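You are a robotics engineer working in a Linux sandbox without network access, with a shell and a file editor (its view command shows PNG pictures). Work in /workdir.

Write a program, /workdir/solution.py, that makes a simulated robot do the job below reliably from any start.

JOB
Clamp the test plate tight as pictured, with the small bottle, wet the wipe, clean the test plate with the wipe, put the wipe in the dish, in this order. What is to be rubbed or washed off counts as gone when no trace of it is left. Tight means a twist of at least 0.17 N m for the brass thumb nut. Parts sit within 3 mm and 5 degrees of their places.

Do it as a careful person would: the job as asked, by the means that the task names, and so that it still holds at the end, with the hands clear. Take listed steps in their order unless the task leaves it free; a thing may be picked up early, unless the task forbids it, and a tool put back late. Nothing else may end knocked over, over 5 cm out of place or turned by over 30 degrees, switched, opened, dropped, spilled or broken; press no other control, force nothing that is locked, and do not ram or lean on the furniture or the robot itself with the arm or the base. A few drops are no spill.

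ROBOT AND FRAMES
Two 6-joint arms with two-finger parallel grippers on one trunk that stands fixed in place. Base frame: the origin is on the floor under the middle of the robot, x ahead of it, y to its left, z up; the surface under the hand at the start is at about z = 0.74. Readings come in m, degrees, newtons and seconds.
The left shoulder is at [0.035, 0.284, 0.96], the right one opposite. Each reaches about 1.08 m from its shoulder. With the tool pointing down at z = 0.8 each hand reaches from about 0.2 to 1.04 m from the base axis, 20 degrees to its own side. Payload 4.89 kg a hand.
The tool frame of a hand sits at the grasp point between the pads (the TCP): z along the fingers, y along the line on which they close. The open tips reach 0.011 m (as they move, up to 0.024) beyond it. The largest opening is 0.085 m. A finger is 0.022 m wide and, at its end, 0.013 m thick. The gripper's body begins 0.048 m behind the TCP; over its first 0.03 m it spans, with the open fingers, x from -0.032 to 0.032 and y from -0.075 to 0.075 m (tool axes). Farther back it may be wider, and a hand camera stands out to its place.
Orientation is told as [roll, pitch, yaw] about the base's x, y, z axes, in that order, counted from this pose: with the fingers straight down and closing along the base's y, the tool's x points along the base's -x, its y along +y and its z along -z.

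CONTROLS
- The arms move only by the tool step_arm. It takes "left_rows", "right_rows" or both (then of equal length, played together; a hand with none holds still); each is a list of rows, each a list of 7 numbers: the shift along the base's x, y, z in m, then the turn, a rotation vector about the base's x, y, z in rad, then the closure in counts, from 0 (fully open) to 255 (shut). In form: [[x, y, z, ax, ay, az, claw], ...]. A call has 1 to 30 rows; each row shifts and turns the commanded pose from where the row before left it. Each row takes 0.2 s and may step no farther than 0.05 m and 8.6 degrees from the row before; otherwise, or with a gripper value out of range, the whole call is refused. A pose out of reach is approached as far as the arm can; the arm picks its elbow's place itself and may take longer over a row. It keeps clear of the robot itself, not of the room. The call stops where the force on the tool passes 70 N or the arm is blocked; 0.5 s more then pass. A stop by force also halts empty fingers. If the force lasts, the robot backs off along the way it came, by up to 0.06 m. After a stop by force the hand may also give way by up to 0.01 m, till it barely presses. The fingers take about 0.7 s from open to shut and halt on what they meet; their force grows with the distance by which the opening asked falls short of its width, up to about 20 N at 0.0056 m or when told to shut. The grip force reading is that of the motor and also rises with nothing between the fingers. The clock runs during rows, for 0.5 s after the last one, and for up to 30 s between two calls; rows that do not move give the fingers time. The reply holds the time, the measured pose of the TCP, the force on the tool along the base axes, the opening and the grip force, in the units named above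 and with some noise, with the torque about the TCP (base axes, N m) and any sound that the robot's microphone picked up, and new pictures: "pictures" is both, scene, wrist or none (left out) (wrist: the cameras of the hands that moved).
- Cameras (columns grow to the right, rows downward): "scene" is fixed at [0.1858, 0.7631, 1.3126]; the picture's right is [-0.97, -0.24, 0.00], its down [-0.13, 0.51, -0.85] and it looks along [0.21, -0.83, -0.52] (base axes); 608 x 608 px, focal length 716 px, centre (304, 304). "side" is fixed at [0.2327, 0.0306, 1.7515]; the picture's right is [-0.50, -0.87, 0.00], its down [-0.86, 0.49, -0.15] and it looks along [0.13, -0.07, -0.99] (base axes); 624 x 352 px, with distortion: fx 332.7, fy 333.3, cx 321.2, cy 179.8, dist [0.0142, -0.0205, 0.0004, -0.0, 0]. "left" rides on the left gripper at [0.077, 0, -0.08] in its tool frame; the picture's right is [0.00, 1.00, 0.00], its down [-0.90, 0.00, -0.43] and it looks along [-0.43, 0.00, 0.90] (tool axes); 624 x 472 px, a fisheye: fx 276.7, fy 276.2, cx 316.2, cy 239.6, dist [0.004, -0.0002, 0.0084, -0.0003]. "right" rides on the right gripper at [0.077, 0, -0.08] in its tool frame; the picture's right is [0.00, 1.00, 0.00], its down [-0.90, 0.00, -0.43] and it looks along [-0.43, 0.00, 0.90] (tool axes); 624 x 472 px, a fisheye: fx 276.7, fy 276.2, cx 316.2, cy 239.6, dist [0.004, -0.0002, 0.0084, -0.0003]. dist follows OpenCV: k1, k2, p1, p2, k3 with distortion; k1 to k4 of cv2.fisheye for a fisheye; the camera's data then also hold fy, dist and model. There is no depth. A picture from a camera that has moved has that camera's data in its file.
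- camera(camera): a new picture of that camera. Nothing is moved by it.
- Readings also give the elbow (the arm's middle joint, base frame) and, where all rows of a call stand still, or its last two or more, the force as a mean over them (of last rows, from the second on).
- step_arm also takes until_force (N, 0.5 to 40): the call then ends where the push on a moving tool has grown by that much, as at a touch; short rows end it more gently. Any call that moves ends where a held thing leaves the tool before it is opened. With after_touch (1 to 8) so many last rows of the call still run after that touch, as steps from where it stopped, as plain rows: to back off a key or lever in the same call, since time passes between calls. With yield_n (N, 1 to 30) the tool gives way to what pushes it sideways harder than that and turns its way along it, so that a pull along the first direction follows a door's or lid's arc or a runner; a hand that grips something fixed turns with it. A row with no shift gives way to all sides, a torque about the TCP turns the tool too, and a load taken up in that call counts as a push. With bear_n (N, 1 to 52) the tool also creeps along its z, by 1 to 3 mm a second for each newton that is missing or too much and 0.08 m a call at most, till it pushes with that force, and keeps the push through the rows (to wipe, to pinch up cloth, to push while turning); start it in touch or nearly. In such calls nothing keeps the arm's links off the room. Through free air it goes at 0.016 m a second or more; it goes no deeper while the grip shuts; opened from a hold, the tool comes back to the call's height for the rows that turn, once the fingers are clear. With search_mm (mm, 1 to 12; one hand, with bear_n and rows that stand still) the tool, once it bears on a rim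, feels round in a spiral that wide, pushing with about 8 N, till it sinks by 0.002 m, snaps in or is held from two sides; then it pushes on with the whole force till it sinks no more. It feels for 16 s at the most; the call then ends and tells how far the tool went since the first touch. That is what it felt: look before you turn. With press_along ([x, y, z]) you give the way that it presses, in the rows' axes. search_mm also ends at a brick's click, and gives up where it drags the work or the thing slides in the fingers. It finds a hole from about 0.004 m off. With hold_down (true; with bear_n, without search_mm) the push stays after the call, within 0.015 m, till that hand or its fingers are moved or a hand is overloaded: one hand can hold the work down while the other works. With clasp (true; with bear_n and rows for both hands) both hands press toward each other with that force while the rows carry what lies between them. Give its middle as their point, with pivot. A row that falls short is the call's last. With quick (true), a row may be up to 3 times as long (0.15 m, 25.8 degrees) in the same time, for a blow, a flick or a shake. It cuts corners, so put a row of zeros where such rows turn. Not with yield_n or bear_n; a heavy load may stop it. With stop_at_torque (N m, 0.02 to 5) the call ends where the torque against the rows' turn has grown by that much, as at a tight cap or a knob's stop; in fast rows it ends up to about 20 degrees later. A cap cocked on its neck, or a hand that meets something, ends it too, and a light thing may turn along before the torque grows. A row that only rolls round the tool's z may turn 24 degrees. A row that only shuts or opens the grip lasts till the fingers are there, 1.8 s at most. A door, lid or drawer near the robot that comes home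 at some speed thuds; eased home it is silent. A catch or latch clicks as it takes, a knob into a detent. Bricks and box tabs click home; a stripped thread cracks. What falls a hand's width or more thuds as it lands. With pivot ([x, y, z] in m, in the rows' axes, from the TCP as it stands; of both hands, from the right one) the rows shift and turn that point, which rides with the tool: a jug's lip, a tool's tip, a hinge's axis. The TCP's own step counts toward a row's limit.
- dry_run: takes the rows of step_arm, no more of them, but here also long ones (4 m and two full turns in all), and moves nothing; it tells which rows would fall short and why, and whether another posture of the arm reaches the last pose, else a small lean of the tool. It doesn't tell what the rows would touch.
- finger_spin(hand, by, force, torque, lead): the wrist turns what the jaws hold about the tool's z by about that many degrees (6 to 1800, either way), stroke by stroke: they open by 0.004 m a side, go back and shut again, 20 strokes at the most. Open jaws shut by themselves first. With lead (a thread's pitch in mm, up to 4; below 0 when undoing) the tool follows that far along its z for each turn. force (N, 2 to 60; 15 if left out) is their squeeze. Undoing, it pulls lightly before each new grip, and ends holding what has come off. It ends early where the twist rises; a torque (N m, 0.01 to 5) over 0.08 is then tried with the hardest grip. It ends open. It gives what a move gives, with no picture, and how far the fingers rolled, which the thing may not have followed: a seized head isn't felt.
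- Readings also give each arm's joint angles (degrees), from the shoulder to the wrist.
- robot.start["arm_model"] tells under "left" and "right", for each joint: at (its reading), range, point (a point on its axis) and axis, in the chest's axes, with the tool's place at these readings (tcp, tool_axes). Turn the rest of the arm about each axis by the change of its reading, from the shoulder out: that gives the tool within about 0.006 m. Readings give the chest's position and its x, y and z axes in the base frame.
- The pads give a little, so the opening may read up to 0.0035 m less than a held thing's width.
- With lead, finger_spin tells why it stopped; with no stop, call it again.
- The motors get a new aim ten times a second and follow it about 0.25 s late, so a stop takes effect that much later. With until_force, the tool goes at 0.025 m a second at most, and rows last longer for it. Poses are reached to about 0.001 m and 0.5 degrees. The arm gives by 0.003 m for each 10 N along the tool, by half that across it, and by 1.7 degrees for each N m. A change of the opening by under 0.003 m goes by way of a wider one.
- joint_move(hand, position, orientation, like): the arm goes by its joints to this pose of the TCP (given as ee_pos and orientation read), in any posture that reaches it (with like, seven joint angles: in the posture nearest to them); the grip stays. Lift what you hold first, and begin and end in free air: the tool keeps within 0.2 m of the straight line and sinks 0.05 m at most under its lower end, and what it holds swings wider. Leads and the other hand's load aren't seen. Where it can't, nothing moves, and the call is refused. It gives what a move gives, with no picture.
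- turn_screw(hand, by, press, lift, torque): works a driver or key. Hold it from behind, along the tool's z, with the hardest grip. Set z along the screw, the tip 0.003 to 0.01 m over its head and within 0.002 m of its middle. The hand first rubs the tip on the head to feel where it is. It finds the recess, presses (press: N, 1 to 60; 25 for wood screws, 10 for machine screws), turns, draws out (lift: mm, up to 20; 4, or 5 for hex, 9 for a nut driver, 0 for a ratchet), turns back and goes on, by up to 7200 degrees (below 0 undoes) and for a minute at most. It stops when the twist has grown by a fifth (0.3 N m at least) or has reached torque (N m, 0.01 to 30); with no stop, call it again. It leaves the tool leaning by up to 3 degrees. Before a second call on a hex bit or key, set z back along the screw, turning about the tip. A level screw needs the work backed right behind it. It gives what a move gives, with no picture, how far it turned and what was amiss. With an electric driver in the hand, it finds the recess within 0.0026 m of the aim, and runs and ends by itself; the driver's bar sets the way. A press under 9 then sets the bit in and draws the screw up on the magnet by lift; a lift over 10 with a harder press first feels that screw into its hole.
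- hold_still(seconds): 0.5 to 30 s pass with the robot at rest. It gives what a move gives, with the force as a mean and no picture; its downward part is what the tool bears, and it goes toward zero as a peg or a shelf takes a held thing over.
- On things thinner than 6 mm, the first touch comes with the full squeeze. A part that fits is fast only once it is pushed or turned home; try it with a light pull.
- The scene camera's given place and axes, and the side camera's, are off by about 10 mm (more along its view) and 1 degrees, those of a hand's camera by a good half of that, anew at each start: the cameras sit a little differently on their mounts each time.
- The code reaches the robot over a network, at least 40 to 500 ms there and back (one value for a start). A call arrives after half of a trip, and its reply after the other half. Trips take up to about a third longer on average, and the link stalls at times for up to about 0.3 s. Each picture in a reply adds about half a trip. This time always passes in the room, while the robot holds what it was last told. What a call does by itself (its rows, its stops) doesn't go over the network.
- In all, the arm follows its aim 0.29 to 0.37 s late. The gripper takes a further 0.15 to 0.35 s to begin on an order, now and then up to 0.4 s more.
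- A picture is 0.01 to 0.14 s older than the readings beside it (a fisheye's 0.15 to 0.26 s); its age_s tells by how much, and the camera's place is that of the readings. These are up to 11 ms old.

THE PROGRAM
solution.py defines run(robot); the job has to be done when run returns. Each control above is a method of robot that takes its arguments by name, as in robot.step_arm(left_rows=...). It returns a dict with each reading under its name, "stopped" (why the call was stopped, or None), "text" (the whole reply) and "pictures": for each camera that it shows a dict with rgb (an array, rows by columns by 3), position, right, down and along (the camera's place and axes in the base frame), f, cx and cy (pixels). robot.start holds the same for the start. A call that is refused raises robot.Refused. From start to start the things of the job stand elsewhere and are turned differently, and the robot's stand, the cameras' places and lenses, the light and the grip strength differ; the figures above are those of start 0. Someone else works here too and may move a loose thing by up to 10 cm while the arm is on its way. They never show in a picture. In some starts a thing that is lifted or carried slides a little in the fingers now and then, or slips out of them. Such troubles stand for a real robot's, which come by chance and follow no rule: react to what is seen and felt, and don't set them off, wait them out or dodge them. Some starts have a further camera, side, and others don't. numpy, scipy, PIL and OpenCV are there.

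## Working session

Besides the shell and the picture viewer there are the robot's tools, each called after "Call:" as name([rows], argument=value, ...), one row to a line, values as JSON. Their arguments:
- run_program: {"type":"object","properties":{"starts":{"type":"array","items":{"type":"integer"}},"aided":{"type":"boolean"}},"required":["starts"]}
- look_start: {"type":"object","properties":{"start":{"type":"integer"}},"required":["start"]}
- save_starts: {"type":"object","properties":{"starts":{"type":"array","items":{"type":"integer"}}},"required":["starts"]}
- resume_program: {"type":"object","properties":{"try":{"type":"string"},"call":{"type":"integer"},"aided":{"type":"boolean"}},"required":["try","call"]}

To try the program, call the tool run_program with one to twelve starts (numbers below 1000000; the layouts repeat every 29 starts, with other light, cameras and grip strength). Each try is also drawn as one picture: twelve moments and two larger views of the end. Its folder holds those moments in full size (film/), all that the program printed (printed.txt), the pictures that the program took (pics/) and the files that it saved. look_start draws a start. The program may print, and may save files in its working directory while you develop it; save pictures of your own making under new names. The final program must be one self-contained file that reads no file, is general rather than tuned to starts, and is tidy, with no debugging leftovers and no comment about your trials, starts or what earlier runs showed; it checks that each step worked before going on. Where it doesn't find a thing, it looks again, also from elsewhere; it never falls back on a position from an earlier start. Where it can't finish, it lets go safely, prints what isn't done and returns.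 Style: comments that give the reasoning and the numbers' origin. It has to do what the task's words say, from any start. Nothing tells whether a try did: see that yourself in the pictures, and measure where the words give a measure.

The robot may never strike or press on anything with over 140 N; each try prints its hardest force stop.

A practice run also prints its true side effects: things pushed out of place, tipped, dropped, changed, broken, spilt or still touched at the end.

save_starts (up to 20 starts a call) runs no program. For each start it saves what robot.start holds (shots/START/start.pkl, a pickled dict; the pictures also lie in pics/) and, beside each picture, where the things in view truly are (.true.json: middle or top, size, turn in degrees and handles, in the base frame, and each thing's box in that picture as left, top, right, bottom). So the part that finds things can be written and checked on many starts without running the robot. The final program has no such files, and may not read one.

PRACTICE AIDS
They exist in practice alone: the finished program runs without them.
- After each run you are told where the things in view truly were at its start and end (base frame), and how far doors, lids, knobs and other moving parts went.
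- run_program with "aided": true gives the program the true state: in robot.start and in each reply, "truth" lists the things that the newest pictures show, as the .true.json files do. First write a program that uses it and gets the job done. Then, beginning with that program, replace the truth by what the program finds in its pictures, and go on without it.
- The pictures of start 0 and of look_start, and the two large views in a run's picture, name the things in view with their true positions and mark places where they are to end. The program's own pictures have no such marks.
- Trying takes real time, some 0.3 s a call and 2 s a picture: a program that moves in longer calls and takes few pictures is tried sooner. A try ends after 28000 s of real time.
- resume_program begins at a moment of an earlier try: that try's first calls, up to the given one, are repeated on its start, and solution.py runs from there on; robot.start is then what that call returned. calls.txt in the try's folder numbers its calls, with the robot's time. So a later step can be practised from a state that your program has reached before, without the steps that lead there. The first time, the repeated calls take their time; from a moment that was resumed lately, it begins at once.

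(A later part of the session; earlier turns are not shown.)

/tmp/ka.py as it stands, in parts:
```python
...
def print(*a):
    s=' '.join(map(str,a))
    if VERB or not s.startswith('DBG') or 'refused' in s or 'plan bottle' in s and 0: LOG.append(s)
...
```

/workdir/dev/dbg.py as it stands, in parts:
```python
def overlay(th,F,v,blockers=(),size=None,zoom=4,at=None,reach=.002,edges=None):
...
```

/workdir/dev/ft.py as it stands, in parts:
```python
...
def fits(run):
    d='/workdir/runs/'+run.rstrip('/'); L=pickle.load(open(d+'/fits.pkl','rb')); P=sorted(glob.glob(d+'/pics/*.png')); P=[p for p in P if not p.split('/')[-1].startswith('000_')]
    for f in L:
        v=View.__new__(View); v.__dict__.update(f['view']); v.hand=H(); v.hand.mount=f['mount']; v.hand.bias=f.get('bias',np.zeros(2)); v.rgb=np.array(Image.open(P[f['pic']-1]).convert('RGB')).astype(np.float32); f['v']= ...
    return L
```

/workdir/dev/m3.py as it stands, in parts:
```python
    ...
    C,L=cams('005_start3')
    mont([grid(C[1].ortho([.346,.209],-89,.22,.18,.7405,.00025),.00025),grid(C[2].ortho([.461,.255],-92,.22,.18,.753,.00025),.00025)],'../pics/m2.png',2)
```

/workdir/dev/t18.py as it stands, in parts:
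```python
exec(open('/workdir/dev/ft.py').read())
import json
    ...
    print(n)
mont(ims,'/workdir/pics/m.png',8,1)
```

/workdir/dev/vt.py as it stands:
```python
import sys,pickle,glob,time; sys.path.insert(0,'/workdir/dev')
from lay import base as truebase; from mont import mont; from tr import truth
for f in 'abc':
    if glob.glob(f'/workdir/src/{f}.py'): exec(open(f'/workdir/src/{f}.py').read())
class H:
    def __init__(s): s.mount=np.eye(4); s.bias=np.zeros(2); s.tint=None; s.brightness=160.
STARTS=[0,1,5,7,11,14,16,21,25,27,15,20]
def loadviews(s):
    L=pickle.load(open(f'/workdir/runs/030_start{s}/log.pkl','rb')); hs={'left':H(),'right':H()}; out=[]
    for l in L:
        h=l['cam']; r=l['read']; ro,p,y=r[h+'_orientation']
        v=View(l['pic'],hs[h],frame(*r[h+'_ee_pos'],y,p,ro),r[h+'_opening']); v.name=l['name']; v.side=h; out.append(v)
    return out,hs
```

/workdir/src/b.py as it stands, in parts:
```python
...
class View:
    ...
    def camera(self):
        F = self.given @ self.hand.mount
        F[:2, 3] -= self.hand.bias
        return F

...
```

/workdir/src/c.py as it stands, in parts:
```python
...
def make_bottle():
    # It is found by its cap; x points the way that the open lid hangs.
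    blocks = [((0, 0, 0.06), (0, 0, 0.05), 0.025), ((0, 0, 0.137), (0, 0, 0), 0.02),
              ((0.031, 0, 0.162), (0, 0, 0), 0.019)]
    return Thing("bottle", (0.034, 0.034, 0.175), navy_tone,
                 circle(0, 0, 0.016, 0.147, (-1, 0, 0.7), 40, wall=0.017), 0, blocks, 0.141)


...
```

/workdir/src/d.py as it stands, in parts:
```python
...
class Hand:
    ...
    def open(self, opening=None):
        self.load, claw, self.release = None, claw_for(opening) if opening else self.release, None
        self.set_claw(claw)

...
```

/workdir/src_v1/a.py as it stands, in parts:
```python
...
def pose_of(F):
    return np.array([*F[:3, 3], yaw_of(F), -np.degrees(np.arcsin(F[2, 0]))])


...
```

```bash
cd /workdir; cat src/h.py; cat dev/wrap.py dev/x_wet.py dev/build.sh
```

```text
# ---------------------------------------------------------------- the job

PLATE_TOP = BASE_TOP + SHEET
NUT_SEAT = PLATE_TOP + 0.013
# Where the wipe is laid on the plate: midway between the bars, at the end that has no smear.
WIPE_REST = (-0.005, 0.082)


class Job(Pouring):

    # ----- the plate and the bars

    def wedge(self):
        """How far the plate reaches under the base, and a frame on that part whose x points the way out."""
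        u, v = np.mgrid[-0.1:0.101:0.002, -0.075:0.076:0.002]
        sheet, ways = place(self.plate.frame, np.stack([u, v, 0 * u], -1).reshape(-1, 3)), []
        for yaw, length, width in ((0, 0.1, 0.135), (90, 0.135, 0.1), (180, 0.1, 0.135), (270, 0.135, 0.1)):
            x, y, z = local(self.on_base(0, 0, 0, yaw), sheet).T
            under = (abs(y) < width + 0.001) & (x < length + 0.001) & (z < BASE_TOP / 2)
            if not under.any():
                return 0, None
            ways.append((length + 0.001 - x[under].min(), self.on_base(0, 0, 0, yaw) @ frame(length, y[under].mean())))
        return min(ways, key=lambda way: way[0])

    def free_plate(self):
        """A plate that is wedged under the base can't be lifted, and its lip slips out of a pull.

        Under fingertips that press on it and draw outward it creeps, about 1 mm in each call.
        """
        plate, deepest = self.plate, np.inf
        while True:
            depth, out = self.wedge()
            print(f"DBG wedge {depth:.4f}")
            if depth <= 0:
                return
            if depth > deepest:
                raise Trouble("the plate doesn't come out from under the base")
            deepest, options = depth - 0.001, []
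            around = self.blocks(plate) + plate.blocks()[1:]
            for x, y, yaw in itertools.product(np.arange(0.025, 0.16, 0.01), np.arange(-0.08, 0.09, 0.01), (0, 180)):
                leg = [pose_of(out @ frame(x + more, y, tip_depth(0), yaw)) for more in (0, 0.04)]
                if np.all(abs(local(plate.frame, [pose[:3] for pose in leg])[:, :2]) < (0.087, 0.062)):
                    if self.room_at(leg, gripper_balls(0), around) > 0.004:
                        # In line with the wedged part, lest the plate turn, and far out, where it lies highest.
                        options += [(20 * abs(y) - 3 * x + hand.arm.strain(leg[0]), hand, [leg], None)
                                    for hand in self.hands]
            legs, _ = self.choose(options)
            if legs is None:
                raise Trouble("no place to draw the plate out by")
            hand, way = self.hand, [*out[:3, 0], 0, 0, 0]
            self.travel(raised(legs[0][0], 0.012), claw=255)
            hand.lower(0.02, force=4, pace=0.002)
            # The first 9 mm take up the arm's give; the rest keeps the fingertips just sliding.
            for pace in [0.0003] + [0.0001] * min(10, int(depth / 0.001) + 2):
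                hand.play([np.multiply(way, pace)] * 30, bear_n=50, hold_down=True)
            print("DBG drag", hand.reply[hand.side + "_ft_force"], hand.pose.round(4))
            hand.lift(0.04, pace=0.01)
            self.check(plate, self.look_down(plate.frame, 0.17, [hand]), 0.05)

    def mount(self, thing, grips, width, seats, anchor, entry, depth, enough, opening=None):
        """Put a part on one of its seats (poses on the base), unless it is there; gives that seat's frame."""
        def endings(grip):
            return [(0, [pose_of(self.on_base(*seat) @ grip)], seat) for seat in seats]

        self.locate(thing)
        seat = self.on_base(*seats[0])
        if apart(thing.frame, seat) > 0.002 or abs(wrap(yaw_of(thing.frame) - yaw_of(seat), thing.period)) > 2:
            grip, release, _, chosen = self.plan(thing, grips, width, endings)
            self.pick(thing, grip, release)
            seat = self.on_base(*chosen)
            self.thread(seat, anchor, entry - chosen[2], depth, enough)
            self.let_go(seat, opening)
        return seat

    def confirm(self, thing, seat):
        """See from above that a part lies on its seat."""
        self.check(thing, self.look_down(seat, 0.13), 0.002)
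        if abs(wrap(yaw_of(thing.frame) - yaw_of(seat), thing.period)) > 2:
            raise Trouble(f"the {thing.name} lies askew")

    def mount_plate(self):
        """The plate goes on first, holes over the studs and lip to the back; it is carried by the lip."""
        self.locate(self.plate)
        self.free_plate()
        grips = [(15 * abs(x), frame(x, 0.075, 0.0275, yaw)) for x in (0, -0.02, 0.02) for yaw in (0, 180)]
        seat = self.mount(self.plate, grips, SHEET, [(0, 0, BASE_TOP, -90)], (0, STUD_X, 0), STUD_TOP, 0.023, 0.012)
        self.confirm(self.plate, seat)

    def press_home(self, bar, seat, force):
        """Press on a bar's middle, feel that it lies on the plate, and see that it is in its place."""
        turn = wrap(self.hand.pose[3] - yaw_of(seat))
        if self.press(seat @ frame(z=bar.size[2], yaw=180 * (abs(turn) > 90)), force) > 0.0025:
            bar.lose(seat)
            raise Trouble(f"the {bar.name} doesn't go down")
        self.confirm(bar, seat)

    def mount_head_bar(self):
        """A finger lands on the plate's lip when the bar is 9 mm down the studs; it is pushed the rest."""
        grips = [(15 * abs(x), frame(x, 0, 0.0295, yaw)) for x in (0, -0.015, 0.015) for yaw in (0, 180)]
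        seats = [(STUD_X, 0, PLATE_TOP, yaw) for yaw in (90, -90)]
        seat = self.mount(self.head_bar, grips, 0.022, seats, (0, 0, 0), STUD_TOP, 0.012, 0.005, 0.029)
        self.press_home(self.head_bar, seat, 8)

    def mount_tail_bar(self):
        """Held 20 mm off its middle, so that the camera sees the near end; then pressed till it clicks."""
        grips = [(0, frame(-0.02 * np.cos(np.radians(yaw)), 0, 0.028, yaw)) for yaw in (0, 180)]
        seats = [(PIN_X, 0, PLATE_TOP, yaw) for yaw in (90, -90)]
        seat = self.mount(self.tail_bar, grips, 0.018, seats, (0, 0, 0), PIN_TOP, 0.013, 0.006, 0.028)
        self.press_home(self.tail_bar, seat, 20)
        print("DBG sounds", self.hand.sounds)

    # ----- the nuts

    def spins(self, stud, height):
        """The ways to stand over a stud, each with the half turn that finger_spin sweeps."""
        poses = [pose_of(stud @ frame(z=height, yaw=yaw)) for yaw in range(-180, 180, 15)]
        return [(0, [pose, pose + [0, 0, 0, 8, 0], pose - [0, 0, 0, 190, 0]], None) for pose in poses]

    def start_nut(self, nut, y):
        """Set a nut on a stud's tip and keep hold of it; gives the yaw at which spinning begins."""
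        # Held by its upper 9 mm, so that the fingertips later pass over the plate's lip.
        grips = [(0, frame(z=0.03, yaw=yaw)) for yaw in range(-180, 180, 15)]
        spins = self.spins(self.on_base(STUD_X, y, NUT_SEAT), 0.036)
        grip, opening, leg, _ = self.plan(nut, grips, 0.025, lambda grip: spins)
        self.pick(nut, grip, opening)
        seat = frame(*self.on_base(STUD_X, y, NUT_SEAT)[:3, 3], leg[0][3] + yaw_of(self.hand.hold))
        # The thread may catch at the first touch, so a nut that rests on the tip is not lifted again.
        self.thread(seat, (0, 0, 0), STUD_TOP - NUT_SEAT, 0.003, -0.002)
        nut.frame, self.hand.load = seat @ frame(z=STUD_TOP - NUT_SEAT - 0.001), None
        return leg[0][3]

    def see_nut(self, nut, stud, view):
        """Measure how high a nut stands on this stud; its frame becomes None if it isn't there."""
        F, quality = fit(nut.edges, stud @ frame(z=0.0035), [view], [0.0003, 0.0003, 0.005], 0.006)
        print(f"DBG nut q={quality:.2f} {(local(stud, F[:3, 3]) * 1e3).round(2)}")
        nut.frame = F if quality > 0.6 else None

    def over_nut(self, nut, stud, yaw):
        """Come over a nut on its stud, measure how high it stands, and go down round it."""
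        hand = self.hand
        self.travel(np.r_[stud[:2, 3], stud[2, 3] + 0.055, yaw, 0], claw=claw_for(0.037), look=True)
        self.see_nut(nut, stud, self.last_view())
        if nut.frame is None:
            nut.lose(stud)
            raise Trouble("the nut is not on its stud")
        height = nut.frame[2, 3] - stud[2, 3]
        hand.move(at_height(hand.pose, stud[2, 3] + max(height + 0.028, 0.033)), pace=0.008)
        return height

    def fasten(self, y):
        """Set a nut on a stud and turn it till it is tight."""
        stud = self.on_base(STUD_X, y, NUT_SEAT)
        # One that has slipped out of the fingers may have stayed on the stud.
        for nut in self.nuts:
            if nut.hint is not None and apart(nut.hint, stud) < 0.02:
                self.see_nut(nut, stud, self.look_down(stud, 0.08))
        self.locate(*self.nuts)
        nut = min((nut for nut in self.nuts if apart(nut.frame, self.on_base(STUD_X, -y)) > 0.003),
                  key=lambda nut: apart(nut.frame, stud) * (1 + 4 * self.whim * self.dice.random()))
        if apart(nut.frame, self.on_base(STUD_X, y)) > 0.003:
            yaw = self.start_nut(nut, y)
        else:
            legs, _ = self.choose([(0, hand, [leg], None) for hand in self.hands
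                                   for _, leg, _ in self.spins(self.on_base(STUD_X, y, NUT_SEAT), 0.036)
                                   if self.room_at(leg, gripper_balls(0.037), self.tall_blocks()[1:]) > 0.003])
            if legs is None:
                raise Trouble("no way to turn the nut")
            yaw = legs[0][0][3]
            self.over_nut(nut, self.on_base(STUD_X, y, NUT_SEAT), yaw)
        hand, stud = self.hand, self.on_base(STUD_X, y, NUT_SEAT)
        for turn in (720, 1080, 1080, 720, 720):
            # An M6 thread has a pitch of 1 mm; 0.25 N m leaves a margin over the 0.17 asked for.
            before = nut.frame[2, 3] - stud[2, 3]
            hand.note(self.robot.finger_spin(hand=hand.side, by=turn, lead=1.0, torque=0.25))
            hand.forget_aim()
            hand.claw, hand.release, tight = claw_for(0.037), None, "torque asked" in (hand.reply["stopped"] or "")
            print("DBG spin", hand.reply["stopped"], hand.reply.get("fingers rolled"), hand.reply.get("strokes"), hand.pose.round(4), hand.grip)
            height = self.over_nut(nut, stud, yaw)
            if tight and height < 0.002:
                hand.lift(0.04)
                return
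            if height > 0.002 and height > before - 0.0005:
                break
        raise Trouble("the nut doesn't run down")

    # ----- the wipe

    def see_wipe(self):
        """Find the crumpled wipe from above, near where it should be."""
        self.locate(self.wipe)
        near = self.wipe.frame
        self.find(self.wipe, [self.look_down(near, 0.16)], near)
        if self.wipe.frame is None:
            raise Trouble("the wipe is not where it should be")

    def take_wipe(self, endings, waist):
        """Gather the wipe from its edges to this waist, the fingertips brushing the ground, and lift it.

        Gives the note of the ending that was chosen.
        """
        wipe = self.wipe
        opening, turns = (0.053, range(0, 360, 30)) if wipe.crumpled else (0.085, range(0, 360, 90))
        grips = [(1.5 * wipe.crumpled * abs(np.sin(np.radians(yaw))), frame(z=tip_depth(opening) + 0.001, yaw=yaw))
                 for yaw in turns]
        grip, opening, _, note = self.plan(wipe, grips, opening - 0.012 * wipe.crumpled, endings)
        hand = self.hand
        if not wipe.crumpled:
            self.approach(wipe, grip, opening)
            print("DBG shades", np.nanpercentile(self.wipe_shades(self.last_view()), [10, 50, 90]).round(2))
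        self.travel(raised(pose_of(wipe.frame @ grip), 0.025), claw=claw_for(opening))
        hand.lower(0.05, force=2, pace=0.002)
        hand.close([*range(hand.claw + 18, claw_for(waist), 18), *[claw_for(waist)] * 3], bear_n=3)
        wipe.crumple()
        wipe.frame = frame(*place(hand.frame, [0, 0, -tip_depth(waist)]), yaw_of(hand.frame))
        hand.take(wipe)
        hand.lift(0.025, pace=0.008)
        print("DBG pinch", hand.opening, hand.grip)
        # Bunched cloth pushes back with 2 to 4 N; empty fingers read under 0.5.
        if hand.grip < 0.8:
            hand.open()
            wipe.lose(wipe.frame)
            raise Trouble("the fingers have missed the wipe")
        return note

    def drop_wipe(self, F, opening):
        """Lower the fingertips to the ground at F, let the wipe go there and look where it lies."""
        self.travel(pose_of(F @ frame(z=0.04)), pace=0.02)
        self.hand.lower(0.025, force=2)
        self.hand.lift(0.0015)
        self.let_go(F, opening)
        self.see_wipe()

    def lanes(self, grip=None):
        """The two ways to hold the hand for rubbing, with the stretch of the plate that it has to pass."""
        return [(0, [pose_of(self.on_base(WIPE_REST[0], y, PLATE_TOP + 0.024, yaw)) for y in (WIPE_REST[1], -0.07)], yaw)
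                for yaw in (90, -90)]

    def between_bars(self):
        x, y, _, yaw, _ = pose_of(inv(self.base.frame) @ self.wipe.frame)
        return self.wipe.crumpled and abs(x - WIPE_REST[0]) < 0.018 and abs(y) < 0.095 and abs(wrap(yaw - 90, 180)) < 35

    def smear(self):
        """How much darker than the plate round it the darkest part of the smear is, as a logarithm.

        In the blue channel the print all but vanishes.  The light is fitted to a rim round the smear.
        """
        view = self.look_down(self.on_base(0, -0.01, PLATE_TOP), 0.14)
        u, v = np.mgrid[-0.038:0.066:0.001, -0.034:0.035:0.001]
        rgb, seen = view.colours(place(self.on_base(0, 0, PLATE_TOP, -90), np.stack([u, v, 0 * u], -1)))
        shade = np.log(ndimage.gaussian_filter(rgb[..., 2], 2) + 0.01)
        terms, rim = np.stack([u ** 0, u, v, u * u, u * v, v * v], -1), (abs(u - 0.01) > 0.043) | (abs(v) > 0.029)
        dark = np.zeros_like(shade)
        for _ in range(3):
            plain = rim & seen & (dark < 0.08)
            dark = terms @ np.linalg.lstsq(terms[plain], shade[plain], rcond=None)[0] - shade
        print("DBG smear", np.percentile(dark[seen & ~rim], [50, 90, 99]).round(3), seen.mean())
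        return np.percentile(dark[seen & ~rim], 99)

    def rub(self):
        """Push the wipe to and fro with the shut fingertips; held between them, it wouldn't touch the plate."""
        legs, _ = self.choose([(cost + hand.arm.strain(leg[0]), hand, [leg], None)
                               for cost, leg, _ in self.lanes() for hand in self.hands
                               if self.room_at(leg, gripper_balls(0), self.tall_blocks()[1:]) > 0.003])
        if legs is None:
            raise Trouble("no way to rub the plate")
        hand = self.hand
        self.travel(np.r_[self.wipe.frame[:2, 3], raised(legs[0][0], 0.02)[2:]], claw=255)
        hand.lower(0.025, force=2, pace=0.002)
        # The wipe is 0.058 m wide and must stay between the bars; the fingertips cover 0.026 m.
        lanes = [[(x, 0.06), (x, -0.066), (x, 0.06)] for x in (0.011, -0.002, -0.015)]
        for lane in (*lanes[:2], lanes[2] + [WIPE_REST]):
            way = [np.r_[self.on_base(*spot)[:2, 3], hand.pose[2:]] for spot in lane]
            hand.play([np.zeros(6)] * 2 + hand.steps(way, 0.014, 5), bear_n=8)
        hand.lift(0.04, pace=0.01)
        self.wipe.frame = self.on_base(*WIPE_REST, PLATE_TOP, 90)

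    def clean_plate(self):
        """Rub till no smear is seen, and once more for what is too faint to see."""
        self.locate(self.wipe)
        clean = 0
        for _ in range(6):
            if not self.between_bars():
                self.drop_wipe(self.on_base(*WIPE_REST, PLATE_TOP, self.take_wipe(self.lanes, 0.025)), 0.052)
                continue
            self.rub()
            # The smear reads about 0.35, the clean plate 0.03.
            clean = clean + 1 if self.smear() < 0.07 else 0
            self.see_wipe()
            if clean == 2:
                return
        raise Trouble("the smear doesn't come off")

    def in_dish(self):
        return np.all(abs(local(self.dish.frame, self.wipe.frame[:3, 3])[:2]) < 0.025)

    def stow_wipe(self):
        """Lay the wipe in the middle of the dish."""
        def endings(grip):
            poses = {yaw: pose_of(self.dish.frame @ frame(z=0.028, yaw=yaw)) for yaw in range(0, 360, 30)}
            return [(2 * cramped(self.room_at([pose], gripper_balls(0.045), self.blocks(self.wipe))), [pose], yaw)
                    for yaw, pose in poses.items()]

        self.locate(self.dish, self.wipe)
        self.check(self.dish, self.look_down(self.dish.frame, 0.2), 0.03)
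        if not self.in_dish():
            yaw = self.take_wipe(endings, 0.016)
            self.travel(pose_of(self.dish.frame @ frame(z=0.1, yaw=yaw)), pace=0.02, look=True)
            self.check(self.dish, self.last_view())
            self.drop_wipe(self.dish.frame @ frame(z=0.004, yaw=yaw), 0.045)
        if not self.in_dish():
            raise Trouble("the wipe is not in the dish")

    # ----- seeing it through

    def persist(self, step, attempts=6):
        """Do a step; after a trouble clear up, look anew and try another way.  Tells whether it got done."""
        for attempt in range(attempts):
            self.whim = 0.25 * attempt
            try:
                if attempt:
                    self.recover()
                step()
                return True
            except (Trouble, self.robot.Refused) as trouble:
                print("Trouble:", trouble)
        return False


def run(robot):
    job = Job(robot)
    steps = {"find the things": job.get_acquainted,
             "put the plate on the studs": job.mount_plate,
             "put the silver bar on": job.mount_head_bar,
             "tighten the left nut": lambda: job.fasten(STUD_Y),
             "tighten the right nut": lambda: job.fasten(-STUD_Y),
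             "click the red bar on": job.mount_tail_bar,
             "wet the wipe": job.wet_wipe,
             "clean the plate": job.clean_plate,
             "put the wipe in the dish": job.stow_wipe}
    left = list(itertools.dropwhile(lambda name: job.persist(steps[name]), steps))
    job.persist(job.recover)
    if not job.persist(job.return_bottle):
        left.append("put the bottle back")
    job.persist(job.park)
    print("Not done: " + "; ".join(left) if left else "Done.")


# ======== practice wrapper (not part of the final program)
_run = run
def run(robot):
    import pickle, builtins, time, traceback, sys
    np.set_printoptions(suppress=True)
    class Spy:
        Refused = robot.Refused
        def __init__(s): s.start = robot.start; s.n = 0; s.t = 0; s.pics = 0; s.truth = []
        def __getattr__(s, name):
            def call(**k):
                s.n += 1; o = getattr(robot, name)(**k); s.t = o.get('time', s.t)
                if o.get('pictures'): s.pics += len(o['pictures']); s.truth = o.get('truth', [])
                if o.get('heard'): print('DBG heard', o['heard'])
                if o.get('stopped') and 'as much as' not in o['stopped'] and name == 'step_arm': print('DBG stopped', o['stopped'])
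                return o
            return call
    spy = Spy(); globals()['SPY'] = spy; out = builtins.print; log = open('dbg.txt', 'w')
    def show(*a):
        out(f'[{spy.n} p{spy.pics} {spy.t:.0f}s]', *a, file=log, flush=True)
        if not str(a[0]).startswith('DBG'): out(f'[{spy.n} {spy.t:.0f}s]', *a)
    globals()['print'] = show
    fits = []; real_fit = fit
    def spy_fit(edges, F, views, spread, reach=0.006, blockers=()):
        r = real_fit(edges, F, views, spread, reach, blockers)
        if len(views) == 1:
            v = views[0]; d = {k: x for k, x in v.__dict__.items() if k not in ('hand', 'rgb')}
            fits.append(dict(by=sys._getframe(1).f_code.co_name, call=spy.n, pic=spy.pics, edges=edges, F=F, view=d, mount=v.hand.mount, bias=v.hand.bias, side=v.hand.side,
                             spread=spread, reach=reach, blockers=blockers, out=r, truth=spy.truth))
        return r
    globals()['fit'] = spy_fit
    t0 = time.process_time()
    try: _run(spy)
    except Exception: out(traceback.format_exc())
    pickle.dump(fits, open('fits.pkl', 'wb'))
    print('DBG cpu', round(time.process_time() - t0))

for _n in ('mount_plate','mount_head_bar','fasten','mount_tail_bar','clean_plate'): setattr(Job,_n,lambda *a:None)
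#!/bin/bash
# build.sh [plain | extra-file]
cd /workdir
cat src/[a-h].py > solution.py
if [ "$1" != plain ]; then [ -n "$1" ] && cat "$1" >> solution.py; cat dev/wrap.py >> solution.py; fi
python3 -m py_compile solution.py && python3 -m pyflakes solution.py 2>/dev/null | head
```

```bash
cd /workdir; ls runs | tail -30; cat dev/x_stair.py; for d in runs/039*; do echo $d; cat $d/printed.txt | cut -c1-700; done
```

```text
030_start14
030_start15
030_start16
030_start20
030_start21
030_start25
030_start27
030_start5
030_start7
031_start1
031_start3
032_start1
032_start14
032_start27
032_start3
033_start1
033_start14
033_start3
034_start0
034_start1
034_start8
035_start1
036_start1
037_start1
038_start1
039_start0
039_start10
039_start13
039_start3
039_start8
class Stop(Exception): pass
def run(robot):
    job=truth_job(robot); Job.see_cap=lambda s:None; Z=np.zeros(6); real=print
    globals()['print']=lambda *a:None
    def close(h,claws,**o):
        def st(c): h.play([Z]*3,[c]*3); return f'{c}:{h.grip:.1f}'
        h.play([Z]*2,[90,110]); real(h.side,h.opening,h.grip)
        real(' '.join(st(c) for c in range(111,131)))
        st(112); real(' '.join(st(c) for c in range(112,129)))
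        st(113); real(' '.join(st(c) for c in range(113,129)),st(255))
        h.set_claw(0); h.move(h.backed(.08),pace=.02); raise Stop
    Hand.close=close
    try: job.take_bottle([(0,job.bottle.frame)])
    except Stop: pass
runs/039_start0
right 0.0481 0.4
111:0.7 112:0.4 113:0.2 114:2.1 115:2.0 116:5.5 117:5.6 118:7.6 119:7.5 120:9.8 121:10.0 122:12.0 123:11.1 124:11.5 125:11.8 126:15.7 127:15.9 128:19.4 129:20.1 130:19.8
112:0.5 113:0.1 114:3.6 115:3.5 116:5.9 117:6.0 118:7.7 119:7.4 120:10.6 121:9.8 122:11.3 123:11.4 124:12.2 125:11.5 126:16.0 127:15.6 128:20.3
113:1.1 114:1.3 115:5.2 116:5.9 117:5.7 118:5.9 119:7.6 120:7.5 121:11.7 122:11.7 123:11.6 124:11.3 125:16.2 126:15.7 127:19.7 128:20.0 255:20.0
runs/039_start10
right 0.0491 3.8
111:3.5 112:3.4 113:3.6 114:11.3 115:10.6 116:10.6 117:10.6 118:11.2 119:11.1 120:14.9 121:14.7 122:18.6 123:18.4 124:21.8 125:22.6 126:21.9 127:22.2 128:22.3 129:22.2 130:29.5
112:5.2 113:5.5 114:7.4 115:7.3 116:10.8 117:10.6 118:14.7 119:14.1 120:14.7 121:15.0 122:18.3 123:18.1 124:21.9 125:22.3 126:22.5 127:22.3 128:22.6
113:8.9 114:8.1 115:8.4 116:8.4 117:10.7 118:11.2 119:14.3 120:14.9 121:18.6 122:18.1 123:18.4 124:19.0 125:22.6 126:21.9 127:22.2 128:22.7 255:37.7
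runs/039_start13
right 0.0495 0.8
111:1.4 112:4.2 113:4.0 114:6.8 115:5.9 116:8.4 117:9.1 118:10.8 119:10.9 120:11.1 121:10.8 122:13.2 123:13.3 124:13.1 125:13.0 126:17.3 127:17.8 128:21.8 129:21.5 130:21.6
112:4.5 113:5.5 114:4.9 115:5.2 116:8.6 117:8.3 118:10.7 119:10.5 120:10.5 121:11.0 122:13.2 123:12.5 124:13.2 125:12.9 126:16.6 127:17.6 128:21.6
113:5.2 114:5.3 115:6.5 116:6.6 117:9.1 118:8.3 119:10.8 120:11.1 121:13.2 122:13.2 123:12.6 124:13.4 125:17.0 126:17.2 127:17.5 128:16.6 255:21.5
runs/039_start3
right 0.0491 3.4
111:3.6 112:3.7 113:4.3 114:12.5 115:12.2 116:12.1 117:12.4 118:12.7 119:13.2 120:16.6 121:16.5 122:20.7 123:20.9 124:25.7 125:25.8 126:25.1 127:25.1 128:25.5 129:25.7 130:33.6
112:6.5 113:6.5 114:6.3 115:6.3 116:11.7 117:11.9 118:16.2 119:17.1 120:16.6 121:16.3 122:21.3 123:20.9 124:25.1 125:25.1 126:25.2 127:25.8 128:25.4
113:5.8 114:5.3 115:11.5 116:12.0 117:12.5 118:12.1 119:16.8 120:17.0 121:20.4 122:20.7 123:21.4 124:21.1 125:24.9 126:25.3 127:25.7 128:26.0 255:41.7
runs/039_start8
right 0.0494 3.0
111:2.8 112:5.6 113:5.5 114:8.9 115:8.7 116:11.5 117:11.5 118:14.6 119:14.9 120:14.6 121:14.5 122:18.0 123:17.5 124:17.6 125:18.0 126:23.4 127:23.7 128:29.4 129:29.9 130:29.6
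112:4.5 113:4.0 114:8.8 115:8.8 116:11.9 117:11.9 118:14.9 119:14.8 120:14.6 121:15.5 122:17.5 123:17.9 124:17.8 125:17.2 126:24.0 127:23.6 128:29.7
113:6.7 114:7.4 115:8.9 116:9.0 117:11.2 118:11.5 119:14.8 120:15.3 121:18.0 122:17.3 123:17.1 124:17.5 125:23.1 126:23.6 127:23.5 128:23.1 255:29.5
```

```bash
cd /workdir; for d in runs/038* runs/037* runs/036* runs/035*; do echo $d; cat $d/printed.txt | cut -c1-400 | head -30; done; cat dev/x_dose2.py
```

```text
runs/038_start1
116 7.5 0.0491 1.3 | 120 14.9 0.0491 2.4 | 15.3
runs/037_start1
116 6.9 0.0491 1.3 | 8.4
8.2
runs/036_start1
116 6.9 0.0491 1.3 | 120 15.0 0.0491 2.2 | 14.8
runs/035_start1
116 7.3 0.0491 1.4 | 117 7.4 0.0491 1.3 | 118 13.4 0.0491 2.0 | 119 13.0 0.0491 1.4 | 120 12.3 0.0491 1.3 | 121 12.7 0.0491 1.4 | 122 14.8 0.0491 1.3 | 123 14.9 0.0491 1.4 | 124 15.1 0.0491 1.3 | 125 15.2 0.0491 1.4 | 126 19.6 0.0491 1.3 | 127 20.2 0.0491 1.3 | 128 25.4 0.0491 1.4 | 
127 25.8 0.0491 1.4 | 126 25.8 0.0491 1.3 | 125 25.2 0.0491 1.4 | 124 15.7 0.0491 1.3 | 123 15.9 0.0491 1.4 | 122 15.6 0.0491 1.3 | 121 15.7 0.0491 1.3 | 120 16.4 0.0491 1.4 | 119 15.8 0.0491 1.3 | 118 10.9 0.0491 1.4 | 117 10.3 0.0491 1.3 | 116 10.5 0.0491 1.4 | 
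120 14.9 0.0491 1.3 | 116 8.0 0.0491 1.4 | 119 12.4 0.0491 1.3 | 116 10.7 0.0491 1.4 | 121 15.7 0.0491 1.3 | 116 8.1 0.0491 1.3 | 120 14.4 0.0491 1.6 | 124 15.4 0.0491 1.3 | 116 7.8 0.0491 1.4 | 118 12.3 0.0491 1.3 | 116 10.5 0.0491 1.4 | 122 15.0 0.0491 1.4 | 116 8.0 0.0491 1.3 | 
117 8.3 0.0491 1.0 | 118 12.5 0.0491 1.5 | 119 12.4 0.0491 1.0 | 120 12.5 0.0491 0.9 | 121 12.8 0.0491 1.0 | 122 15.2 0.0491 1.6 | 116 8.5 0.0491 1.6 | 
def run(robot):
    h=Hand(robot,'right'); h.claw=116; Z=np.zeros(6)
    def st(c,n=3):
        t=h.reply['time']; h.play([Z]*n,[c]*n); print(c,h.grip,h.opening,round(h.reply['time']-t,1),end=' | ')
    L=legs(.45,-.1,-90,.02); h.move(raised(h.pose,.03),L[0],pace=.025); h.move(*L[1:],pace=.025); st(116)
    PLAN
    h.move(*L[-2::-1],pace=.025,look=True); print(h.grip)
```

```bash
cd /workdir; ls runs/038_start1 runs/038_start1/film; cat dev/x_dose_head.py; cat runs/034_start1/dbg.txt | grep -v refused | cut -c1-200 | tail -40
```

```text
runs/038_start1:
calls.txt
film
film.png
pics
printed.txt
solution.py

runs/038_start1/film:
00_123s.png
01_123s.png
02_134s.png
03_134s.png
04_134s.png
05_134s.png
06_143s.png
07_143s.png
08_143s.png
09_143s.png
10_146s.png
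11_146s.png

class Arm:
    def __init__(s,*a): s.used=np.array([1,1,0,1,1,1,1],bool)
def legs(x,y,yaw,up=0.0):
    over=frame(x,y,TABLE+up,yaw)@frame(-0.012)
    return [pose_of(over@frame(z=lo,pitch=t)@frame(z=-NOZZLE)@SIDE_GRIP) for t,lo in ((0,.213),(30,.19),(60,.15),(90,.1),(115,.06),(140,.038))]
[36 p18 69s] DBG find dish merit 0.75 [ 0.6549 -0.15    0.74   90.2028 -0.    ]
[36 p18 69s] DBG find wipe merit 0.81 [ 0.4016 -0.2613  0.74    7.9901 -0.    ]
[36 p18 69s] DBG find silver bar merit 0.76 [  0.5624   0.2432   0.74   109.3484  -0.    ]
[36 p18 69s] DBG find nut merit 0.87 [ 0.6954 -0.011   0.74   -0.1041 -0.    ]
[36 p18 69s] DBG find nut merit 0.78 [ 0.4706 -0.2562  0.74   -0.1041 -0.    ]
[38 p19 92s] DBG check wipe q=0.97 moved [0.4 0.9 0. ] -0.14
[38 p19 92s] DBG shades from above [1.32 1.34 1.35]
[40 p20 96s] DBG check bottle q=0.95 moved [ 0.7 -0.1  0. ] 0.00
[42 p20 112s] DBG plan bottle right [   0.607   -0.223    0.868 -147.104  -60.   ] [  0.402  -0.244   0.888 -90.    -60.   ] [   0.548   -0.261    0.828 -147.104  -60.   ]
[43 p21 118s] DBG cap 1.00 0.36
[45 p21 122s] DBG grasp 116 0.0495 10.5
[48 p22 128s] DBG check wipe q=0.48 moved [ 0.9 -1.6  0. ] 0.42
[48 p22 128s] DBG find wipe merit 0.39 [ 0.403  -0.2619  0.74    8.2225 -0.    ]
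[51 p23 142s] DBG wet 116 10.1 [0.99 1.   1.   1.01 1.03] 1.21
[54 p24 155s] DBG wet 120 14.9 [0.83 0.86 0.88 0.9  0.98] 1.21
[57 p25 168s] DBG wet 124 15.6 [0.83 0.85 0.88 0.89 0.95] 1.21
[60 p26 182s] DBG wet 128 25.3 [0.94 0.96 0.96 0.96 0.97] 1.21
[63 p27 195s] DBG wet 132 24.9 [0.93 0.95 0.97 0.98 0.98] 1.21
[67 p28 204s] DBG cap 0.98 0.18
[67 p28 204s] Trouble: the wipe stays dry
[70 p29 210s] DBG check wipe q=0.03 moved [1.  2.5 0. ] 0.02
[70 p29 210s] DBG find wipe merit 0.23 [ 0.3912 -0.1476  0.756  -0.0717 -0.    ]
[70 p29 210s] Trouble: the wipe is not where it was
[72 p30 214s] DBG check wipe q=0.46 moved [-0.2  2.5  0. ] 0.15
[72 p30 214s] DBG find wipe merit 0.00 None
[72 p30 214s] Trouble: the wipe is not where it was
[75 p31 223s] DBG find wipe merit 0.00 None
[85 p36 242s] DBG find wipe merit 0.00 None
[96 p41 263s] DBG find wipe merit 0.00 None
[96 p41 263s] Trouble: the wipe is not to be seen
[106 p46 282s] DBG find wipe merit 0.31 [ 0.4015 -0.2614  0.74    7.1323 -0.    ]
[109 p47 293s] DBG check wipe q=0.11 moved [-4.1  1.8  0. ] 0.76
[109 p47 293s] DBG find wipe merit 0.00 None
[109 p47 293s] Trouble: the wipe is not where it was
[111 p48 297s] DBG find wipe merit 0.16 [ 0.5115 -0.1473  0.756  90.1786 -0.    ]
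[113 p49 302s] DBG check wipe q=0.49 moved [ 2.  -0.4  0. ] -0.42
[113 p49 302s] DBG find wipe merit 0.17 [ 0.4017 -0.2604  0.74    7.6539 -0.    ]
[113 p49 302s] Trouble: the wipe is not where it was
[114 p49 307s] Not done: wet the wipe; clean the plate; put the wipe in the dish
[114 p49 307s] DBG cpu 53
```

```bash
cd /workdir; for d in runs/033* runs/032_start27 runs/030*; do echo $d $(grep -h -E "DBG (hold|plan)" $d/dbg.txt $d/printed.txt 2>/dev/null | sed -E 's/.*plan ([a-z ]+) (left|right).*/\2/; s/.*hold ([a-z]+).* f ([0-9.]+)/\2/' | tr '\n' ' ' | cut -c1-200); done
```

```text
runs/033_start1 left 18.9 18.0 left 26.2 25.5 25.5 26.4 25.2 26.1 25.6 left 25.7 25.8 left left left 25.6 26.0 left 26.0 25.7 left
runs/033_start14 left 25.5 25.2 left 33.2 32.7 33.3 left left left 33.5 32.5 32.5 32.6 32.4 32.6 33.3 32.9 32.6 32.6 33.1 32.4 32.4 22.7
runs/033_start3 left 34.6 35.0 left 42.7 43.0 42.7 43.0 left 42.5 42.1 left 42.8 43.1 left 42.8 43.4 42.9 42.2 42.4 43.4 42.7 42.8 right left left left
runs/032_start27 left 32.7 32.8 left 40.8 40.5 left [70 p31 169s] DBG hold nut q=0.45 FAILED
runs/030_start0
runs/030_start1
runs/030_start11
runs/030_start14
runs/030_start15
runs/030_start16
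runs/030_start20
runs/030_start21
runs/030_start25
runs/030_start27
runs/030_start5
runs/030_start7
```

```bash
cd /workdir; cat dev/ft.py dev/dbg.py dev/x_truth.py dev/ed.py; grep -h -E "DBG (check|find) (bottle|wipe)|cap|Trouble|grasp" runs/034_start0/dbg.txt runs/034_start8/dbg.txt | cut -c1-150; ls runs/034_start8/pics | tr '\n' ' '
```

```text
exec(open('/workdir/dev/vt.py').read()); exec(open('/workdir/dev/dbg.py').read())
from PIL import Image
np.set_printoptions(suppress=True)
def fits(run):
    d='/workdir/runs/'+run.rstrip('/'); L=pickle.load(open(d+'/fits.pkl','rb')); P=sorted(glob.glob(d+'/pics/*.png')); P=[p for p in P if not p.split('/')[-1].startswith('000_')]
    for f in L:
        v=View.__new__(View); v.__dict__.update(f['view']); v.hand=H(); v.hand.mount=f['mount']; v.hand.bias=f.get('bias',np.zeros(2)); v.rgb=np.array(Image.open(P[f['pic']-1]).convert('RGB')).astype(np.float32); f['v']=v
    return L
def overlay(th,F,v,blockers=(),size=None,zoom=4,at=None,reach=.002,edges=None):
    pt,n,c=outline(th.edges if edges is None else edges,F,v,blockers)
    ctr=v.project(place(F,[0,0,th.level] if at is None else at)); size=size or (70,70)
    im=cv2.getRectSubPix(v.rgb,size,tuple(map(float,ctr))); im=np.clip(cv2.resize(im,None,fx=zoom,fy=zoom,interpolation=cv2.INTER_CUBIC),0,255).astype(np.uint8)
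    P=lambda p:tuple(((p-ctr)*zoom+(np.array(size)*zoom-1)/2).round().astype(int).tolist())
    if len(pt):
        px,ac,ok=find_edges(v,F,pt,n,c,reach)
        for a,b,o in zip(v.project(place(F,pt)),px,ok):
            cv2.circle(im,P(a),1,(0,255,0) if o else (255,0,255),-1)
            if o: cv2.line(im,P(a),P(b),(255,0,0))
    return im

def truth_job(robot):
    job=Job(robot); T={}
    for t in robot.start['truth']: T.setdefault(t['name'],[]).append(t)
    w=T['wipe'][0]; c=np.array(w['corners'])[:,:2]; d=c[3]-c[0]; a=np.degrees(np.arctan2(d[1],d[0]))-8.3; a=(a+60)%90-60; a=round(a/45)*45
    job.base.frame=frame(*w['centre'][:2],TABLE,a)@frame(.05,.211)
    for th,name in ((job.plate,'test plate'),(job.head_bar,'head clamp bar'),(job.tail_bar,'tail clamp bar'),(job.dish,'dish')):
        if name in T: t=T[name][0]; th.frame=frame(*t['centre'][:2],TABLE,t['yaw'])
    t=T['small bottle'][0]; job.bottle.frame=frame(*t['centre'][:2],TABLE,t['yaw']+90)
    job.wipe.frame=frame(*w['centre'][:2],TABLE,a+8.3)
    for nut,t in zip(job.nuts,T['brass thumb nut']): nut.frame=frame(*t['centre'][:2],TABLE)
    job.hand=job.hands[1]; job.park(); job.hand=job.hands[0]
    return job
def sub(f,a,b):
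    f=f'/workdir/src/{f}.py' if len(f)==1 else f
    s=open(f).read(); assert s.count(a)==1,(f,a,s.count(a)); open(f,'w').write(s.replace(a,b))
def between(f,a,b,new):
    f=f'/workdir/src/{f}.py' if len(f)==1 else f
    s=open(f).read(); assert s.count(a)==1,(f,a,s.count(a)); i=s.index(a); j=s.index(b,i) if b else len(s); open(f,'w').write(s[:i]+new+s[j:])
[13 p7 24s] DBG find bottle merit 0.48 [ 0.377  -0.2481  0.74    0.0172 -0.    ]
[36 p18 75s] DBG find bottle merit 0.55 [ 0.3769 -0.2488  0.74   -0.0677 -0.    ]
[36 p18 75s] DBG find wipe merit 0.84 [ 0.3016 -0.2613  0.74    7.9124 -0.    ]
[38 p19 101s] DBG check wipe q=0.97 moved [0.6 0.9 0. ] -0.01
[40 p20 104s] DBG check bottle q=0.93 moved [0.9 0.6 0. ] 0.00
[67 p21 134s] DBG cap 0.97 0.14
[69 p21 138s] DBG grasp 116 0.0483 6.0
[73 p22 153s] DBG check wipe q=0.74 moved [-0.7  2.   0. ] -0.13
[93 p28 236s] DBG cap 1.00 0.00
[93 p28 236s] Trouble: the wipe stays dry
[96 p29 242s] DBG check wipe q=0.92 moved [ 0.4 -1.6  0. ] 0.00
[98 p30 245s] DBG check bottle q=0.00 moved [0. 0. 0.] 0.00
[98 p30 245s] DBG find bottle merit 0.32 [ 0.4435 -0.2083  0.74   -0.027  -0.    ]
[98 p30 245s] Trouble: the bottle is not where it was
[100 p31 249s] DBG check wipe q=0.92 moved [0.5 0.1 0. ] -0.05
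[102 p32 252s] DBG check bottle q=0.00 moved [0. 0. 0.] 0.00
[102 p32 252s] DBG find bottle merit 0.18 [ 0.4062 -0.2191  0.74   -0.027  -0.    ]
[102 p32 252s] Trouble: the bottle is not where it was
[105 p33 264s] DBG check wipe q=0.92 moved [-0.2  0.3  0. ] 0.12
[108 p34 276s] DBG check bottle q=0.62 moved [ 0.4 -0.4  0. ] 0.00
[119 p35 302s] DBG cap 0.96 0.00
[121 p35 307s] DBG grasp 116 0.0499 9.7
[125 p36 322s] DBG check wipe q=0.57 moved [-0.7  1.5  0. ] -1.22
[145 p42 406s] DBG cap 0.96 0.00
[145 p42 406s] Trouble: the wipe stays dry
[148 p43 413s] DBG check wipe q=0.43 moved [ 2.7 -1.8  0. ] 1.28
[148 p43 413s] DBG find wipe merit 0.00 None
[148 p43 413s] Trouble: the wipe is not where it was
[150 p44 417s] DBG find wipe merit 0.14 [ 0.2824 -0.2629  0.756   1.029  -0.    ]
[152 p45 422s] DBG check wipe q=0.43 moved [ 2.5 -0.7  0. ] -0.22
[152 p45 422s] DBG find wipe merit 0.41 [ 0.3024 -0.2631  0.756   7.2591 -0.    ]
[152 p45 422s] Trouble: the wipe has been turned
[13 p7 23s] DBG find bottle merit 0.48 [ 0.4394 -0.3954  0.74    0.203  -0.    ]
[36 p18 67s] DBG find bottle merit 0.52 [ 0.4386 -0.3958  0.74   -0.1068 -0.    ]
[36 p18 67s] DBG find wipe merit 0.83 [ 0.3521 -0.3608  0.74    7.9815 -0.    ]
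[38 p19 90s] DBG check wipe q=0.97 moved [0.2 1.  0. ] -0.14
[41 p20 99s] DBG check bottle q=0.69 moved [ 0.  -0.8  0. ] 0.00
[43 p21 112s] DBG cap 1.00 0.00
[45 p21 116s] DBG grasp 116 0.0482 5.8
[48 p22 122s] DBG check wipe q=0.00 moved [0. 0. 0.] 0.00
[48 p22 122s] DBG find wipe merit 0.00 None
[48 p22 122s] Trouble: the wipe is not where it was
[54 p24 134s] DBG find bottle merit 0.46 [ 0.4402 -0.3969  0.74    0.14   -0.    ]
[56 p25 137s] DBG find wipe merit 0.91 [ 0.3517 -0.3594  0.74    7.9266 -0.    ]
[58 p26 139s] DBG check wipe q=0.97 moved [ 0.1 -0.2  0. ] 0.12
[60 p27 142s] DBG check bottle q=0.84 moved [-0.4  0.4  0. ] 0.00
[65 p28 153s] DBG cap 1.00 0.00
[67 p28 158s] DBG grasp 116 0.0488 5.5
[70 p29 163s] DBG check wipe q=0.00 moved [-0.8  0.   0. ] -0.47
[70 p29 163s] DBG find wipe merit 0.00 None
[70 p29 163s] Trouble: the wipe is not where it was
[76 p31 176s] DBG find bottle merit 0.44 [ 0.399  -0.4011  0.74    0.14   -0.    ]
[78 p32 179s] DBG find wipe merit 0.88 [ 0.3522 -0.359   0.74    8.4782 -0.    ]
[80 p33 181s] DBG check wipe q=0.96 moved [-0.1 -0.2  0. ] -0.08
[82 p34 184s] DBG check bottle q=0.45 moved [4.  2.1 0. ] 0.00
[82 p34 184s] DBG find bottle merit 0.44 [ 0.4387 -0.396   0.74    0.14   -0.    ]
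[82 p34 184s] Trouble: the bottle is not where it was
[84 p35 187s] DBG check wipe q=0.97 moved [ 0.2 -0.5  0. ] -0.33
[87 p36 197s] DBG check bottle q=0.65 moved [-0.1 -0.2  0. ] 0.00
[96 p37 218s] DBG cap 1.00 0.00
[98 p37 222s] DBG grasp 116 0.0484 6.2
[101 p38 227s] DBG check wipe q=0.00 moved [0. 0. 0.] 0.00
[101 p38 227s] DBG find wipe merit 0.00 None
[101 p38 227s] Trouble: the wipe is not where it was
[107 p40 240s] DBG find bottle merit 0.42 [ 0.4379 -0.3966  0.74    0.14   -0.    ]
[109 p41 244s] DBG find wipe merit 0.91 [ 0.3521 -0.3593  0.74    8.1844 -0.    ]
[111 p42 247s] DBG check wipe q=0.97 moved [ 0.2 -0.2  0. ] -0.02
[113 p43 252s] DBG check bottle q=0.68 moved [-0.3 -0.4  0. ] 0.00
[115 p44 266s] DBG cap 1.00 0.00
[117 p44 270s] DBG grasp 116 0.0484 5.7
[120 p45 275s] DBG check wipe q=0.00 moved [0. 0. 0.] 0.00
[120 p45 275s] DBG find wipe merit 0.00 None
[120 p45 275s] Trouble: the wipe is not where it was
[126 p47 288s] DBG find bottle merit 0.48 [ 0.4402 -0.396   0.74    0.14   -0.    ]
[128 p48 290s] DBG find wipe merit 0.92 [ 0.352  -0.3594  0.74    8.142  -0.    ]
[130 p49 293s] DBG check wipe q=0.97 moved [-0.  -0.2  0. ] -0.02
[132 p50 296s] DBG check bottle q=0.82 moved [ 0.6 -0.1  0. ] 0.00
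[137 p51 310s] DBG cap 0.98 0.00
[139 p51 314s] DBG grasp 116 0.0498 11.8
[142 p52 320s] DBG check wipe q=0.00 moved [0.5 0.4 0. ] 1.22
[142 p52 320s] DBG find wipe merit 0.00 None
[142 p52 320s] Trouble: the wipe is not where it was
000_left.json 000_left.png 000_right.json 000_right.png 000_scene.json 000_scene.png 000_side.json 000_side.png 001_right.json 001_right.png 002_left.json 002_left.png 006_right.json 006_right.png 009_right.json 009_right.png 011_right.json 011_right.png 014_right.json 014_right.png 016_right.json 016_right.png 019_right.json 019_right.png 021_right.json 021_right.png 024_right.json 024_right.png 028_left.json 028_left.png 030_left.json 030_left.png 033_left.json 033_left.png 035_left.json 035_left.png 038_left.json 038_left.png 040_left.json 040_left.png 043_left.json 043_left.png 046_left.json 046_left.png 049_left.json 049_left.png 053_right.json 053_right.png 056_right.json 056_right.png 062_right.json 062_right.png 067_right.json 067_right.png 070_right.json 070_right.png 072_right.json 072_right.png 075_right.json 075_right.png 077_right.json 077_right.png 083_right.json 083_right.png 089_right.json 089_right.png 094_right.json 094_right.png 096_right.json 096_right.png 099_right.json 099_right.png 101_right.json 101_right.png 103_right.json 103_right.png 105_right.json 105_right.png 109_right.json 109_right.png 120_right.json 120_right.png 126_right.json 126_right.png 131_right.json 131_right.png 133_right.json 133_right.png 135_right.json 135_right.png 137_right.json 137_right.png 140_right.json 140_right.png 143_right.json 143_right.png 148_right.json 148_right.png 153_right.json 153_right.png 155_right.json 155_right.png 157_right.json 157_right.png 159_right.json 159_right.png 162_right.json 162_right.png 167_right.json 167_right.png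 173_right.json 173_right.png 177_right.json 177_right.png 
```

```bash
cd /workdir; cat > dev/t19.py <<'E'
exec(open('/workdir/dev/ft.py').read())
ims=[]
for run,calls in (('034_start8',(41,82,87)),('034_start0',(40,98,102,108))):
    L=fits(run); seen=set()
    for f in L:
        if len(f['edges'])==40 and f['call'] in calls and f['call'] not in seen:
            seen.add(f['call']); th=make_bottle()
            im=overlay(th,f['F'],f['v'],size=(130,130),zoom=3,reach=.004); cv2.putText(im,f"{run} {f['call']} {f['out'][1]:.2f}",(5,15),0,.5,(255,0,0)); ims.append(im)
            t=[t for t in f['truth'] if 'bottle' in t['name']]
            print(run,f['call'],pose_of(f['F']).round(4),[(x['name'],x['centre'],x.get('yaw')) for x in t], f['v'].camera[:3,3].round(3))
while len(ims)%4: ims.append(0*ims[0])
Image.fromarray(np.vstack([np.hstack(ims[i:i+4]) for i in range(0,len(ims),4)])).save('pics/m.png')
Image.fromarray(np.hstack([np.array(Image.open(p).convert('RGB')) for p in ('runs/034_start8/pics/067_right.png','runs/034_start8/pics/062_right.png')])).save('pics/m2.png')
E
python3 dev/t19.py
```

```text
034_start8 41 [  0.4386  -0.3958   0.74   179.8932  -0.    ] [('small bottle', [0.438, -0.395, 0.813], 94.0), ('small bottle flip lid', [0.407, -0.398, 0.902], None), ('small bottle cap', [0.438, -0.395, 0.88], 94.0)] [ 0.396 -0.398  1.074]
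034_start8 82 [ 0.399  -0.4011  0.74   12.14   -0.    ] [('small bottle', [0.438, -0.396, 0.813], 94.0), ('small bottle flip lid', [0.408, -0.398, 0.902], None), ('small bottle cap', [0.438, -0.396, 0.88], 94.0)] [ 0.443 -0.4    1.073]
034_start8 87 [   0.4387   -0.396     0.74   -175.86     -0.    ] [('small bottle', [0.438, -0.396, 0.813], 94.0), ('small bottle flip lid', [0.408, -0.398, 0.902], None), ('small bottle cap', [0.438, -0.396, 0.88], 94.0)] [ 0.478 -0.417  1.073]
034_start0 40 [ 0.3769 -0.2488  0.74    3.9323 -0.    ] [('small bottle', [0.377, -0.248, 0.813], -88.0), ('small bottle flip lid', [0.408, -0.247, 0.902], None), ('small bottle cap', [0.377, -0.248, 0.88], -88.0)] [ 0.321 -0.246  1.086]
034_start0 98 [ 0.4077 -0.2482  0.74    3.9323 -0.    ] [('small bottle', [0.407, -0.22, 0.813], -85.0), ('small bottle flip lid', [0.438, -0.217, 0.902], None), ('small bottle cap', [0.407, -0.22, 0.88], -85.0)] [ 0.41  -0.289  1.073]
034_start0 102 [   0.4435   -0.2083    0.74   -152.027    -0.    ] [('small bottle', [0.407, -0.22, 0.813], -85.0), ('small bottle flip lid', [0.438, -0.217, 0.902], None), ('small bottle cap', [0.407, -0.22, 0.88], -85.0)] [ 0.488 -0.207  1.073]
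034_start0 108 [ 0.4062 -0.2191  0.74    3.973  -0.    ] [('small bottle', [0.407, -0.22, 0.813], -85.0), ('small bottle flip lid', [0.438, -0.217, 0.902], None), ('small bottle cap', [0.407, -0.22, 0.88], -85.0)] [ 0.45  -0.215  1.072]
```

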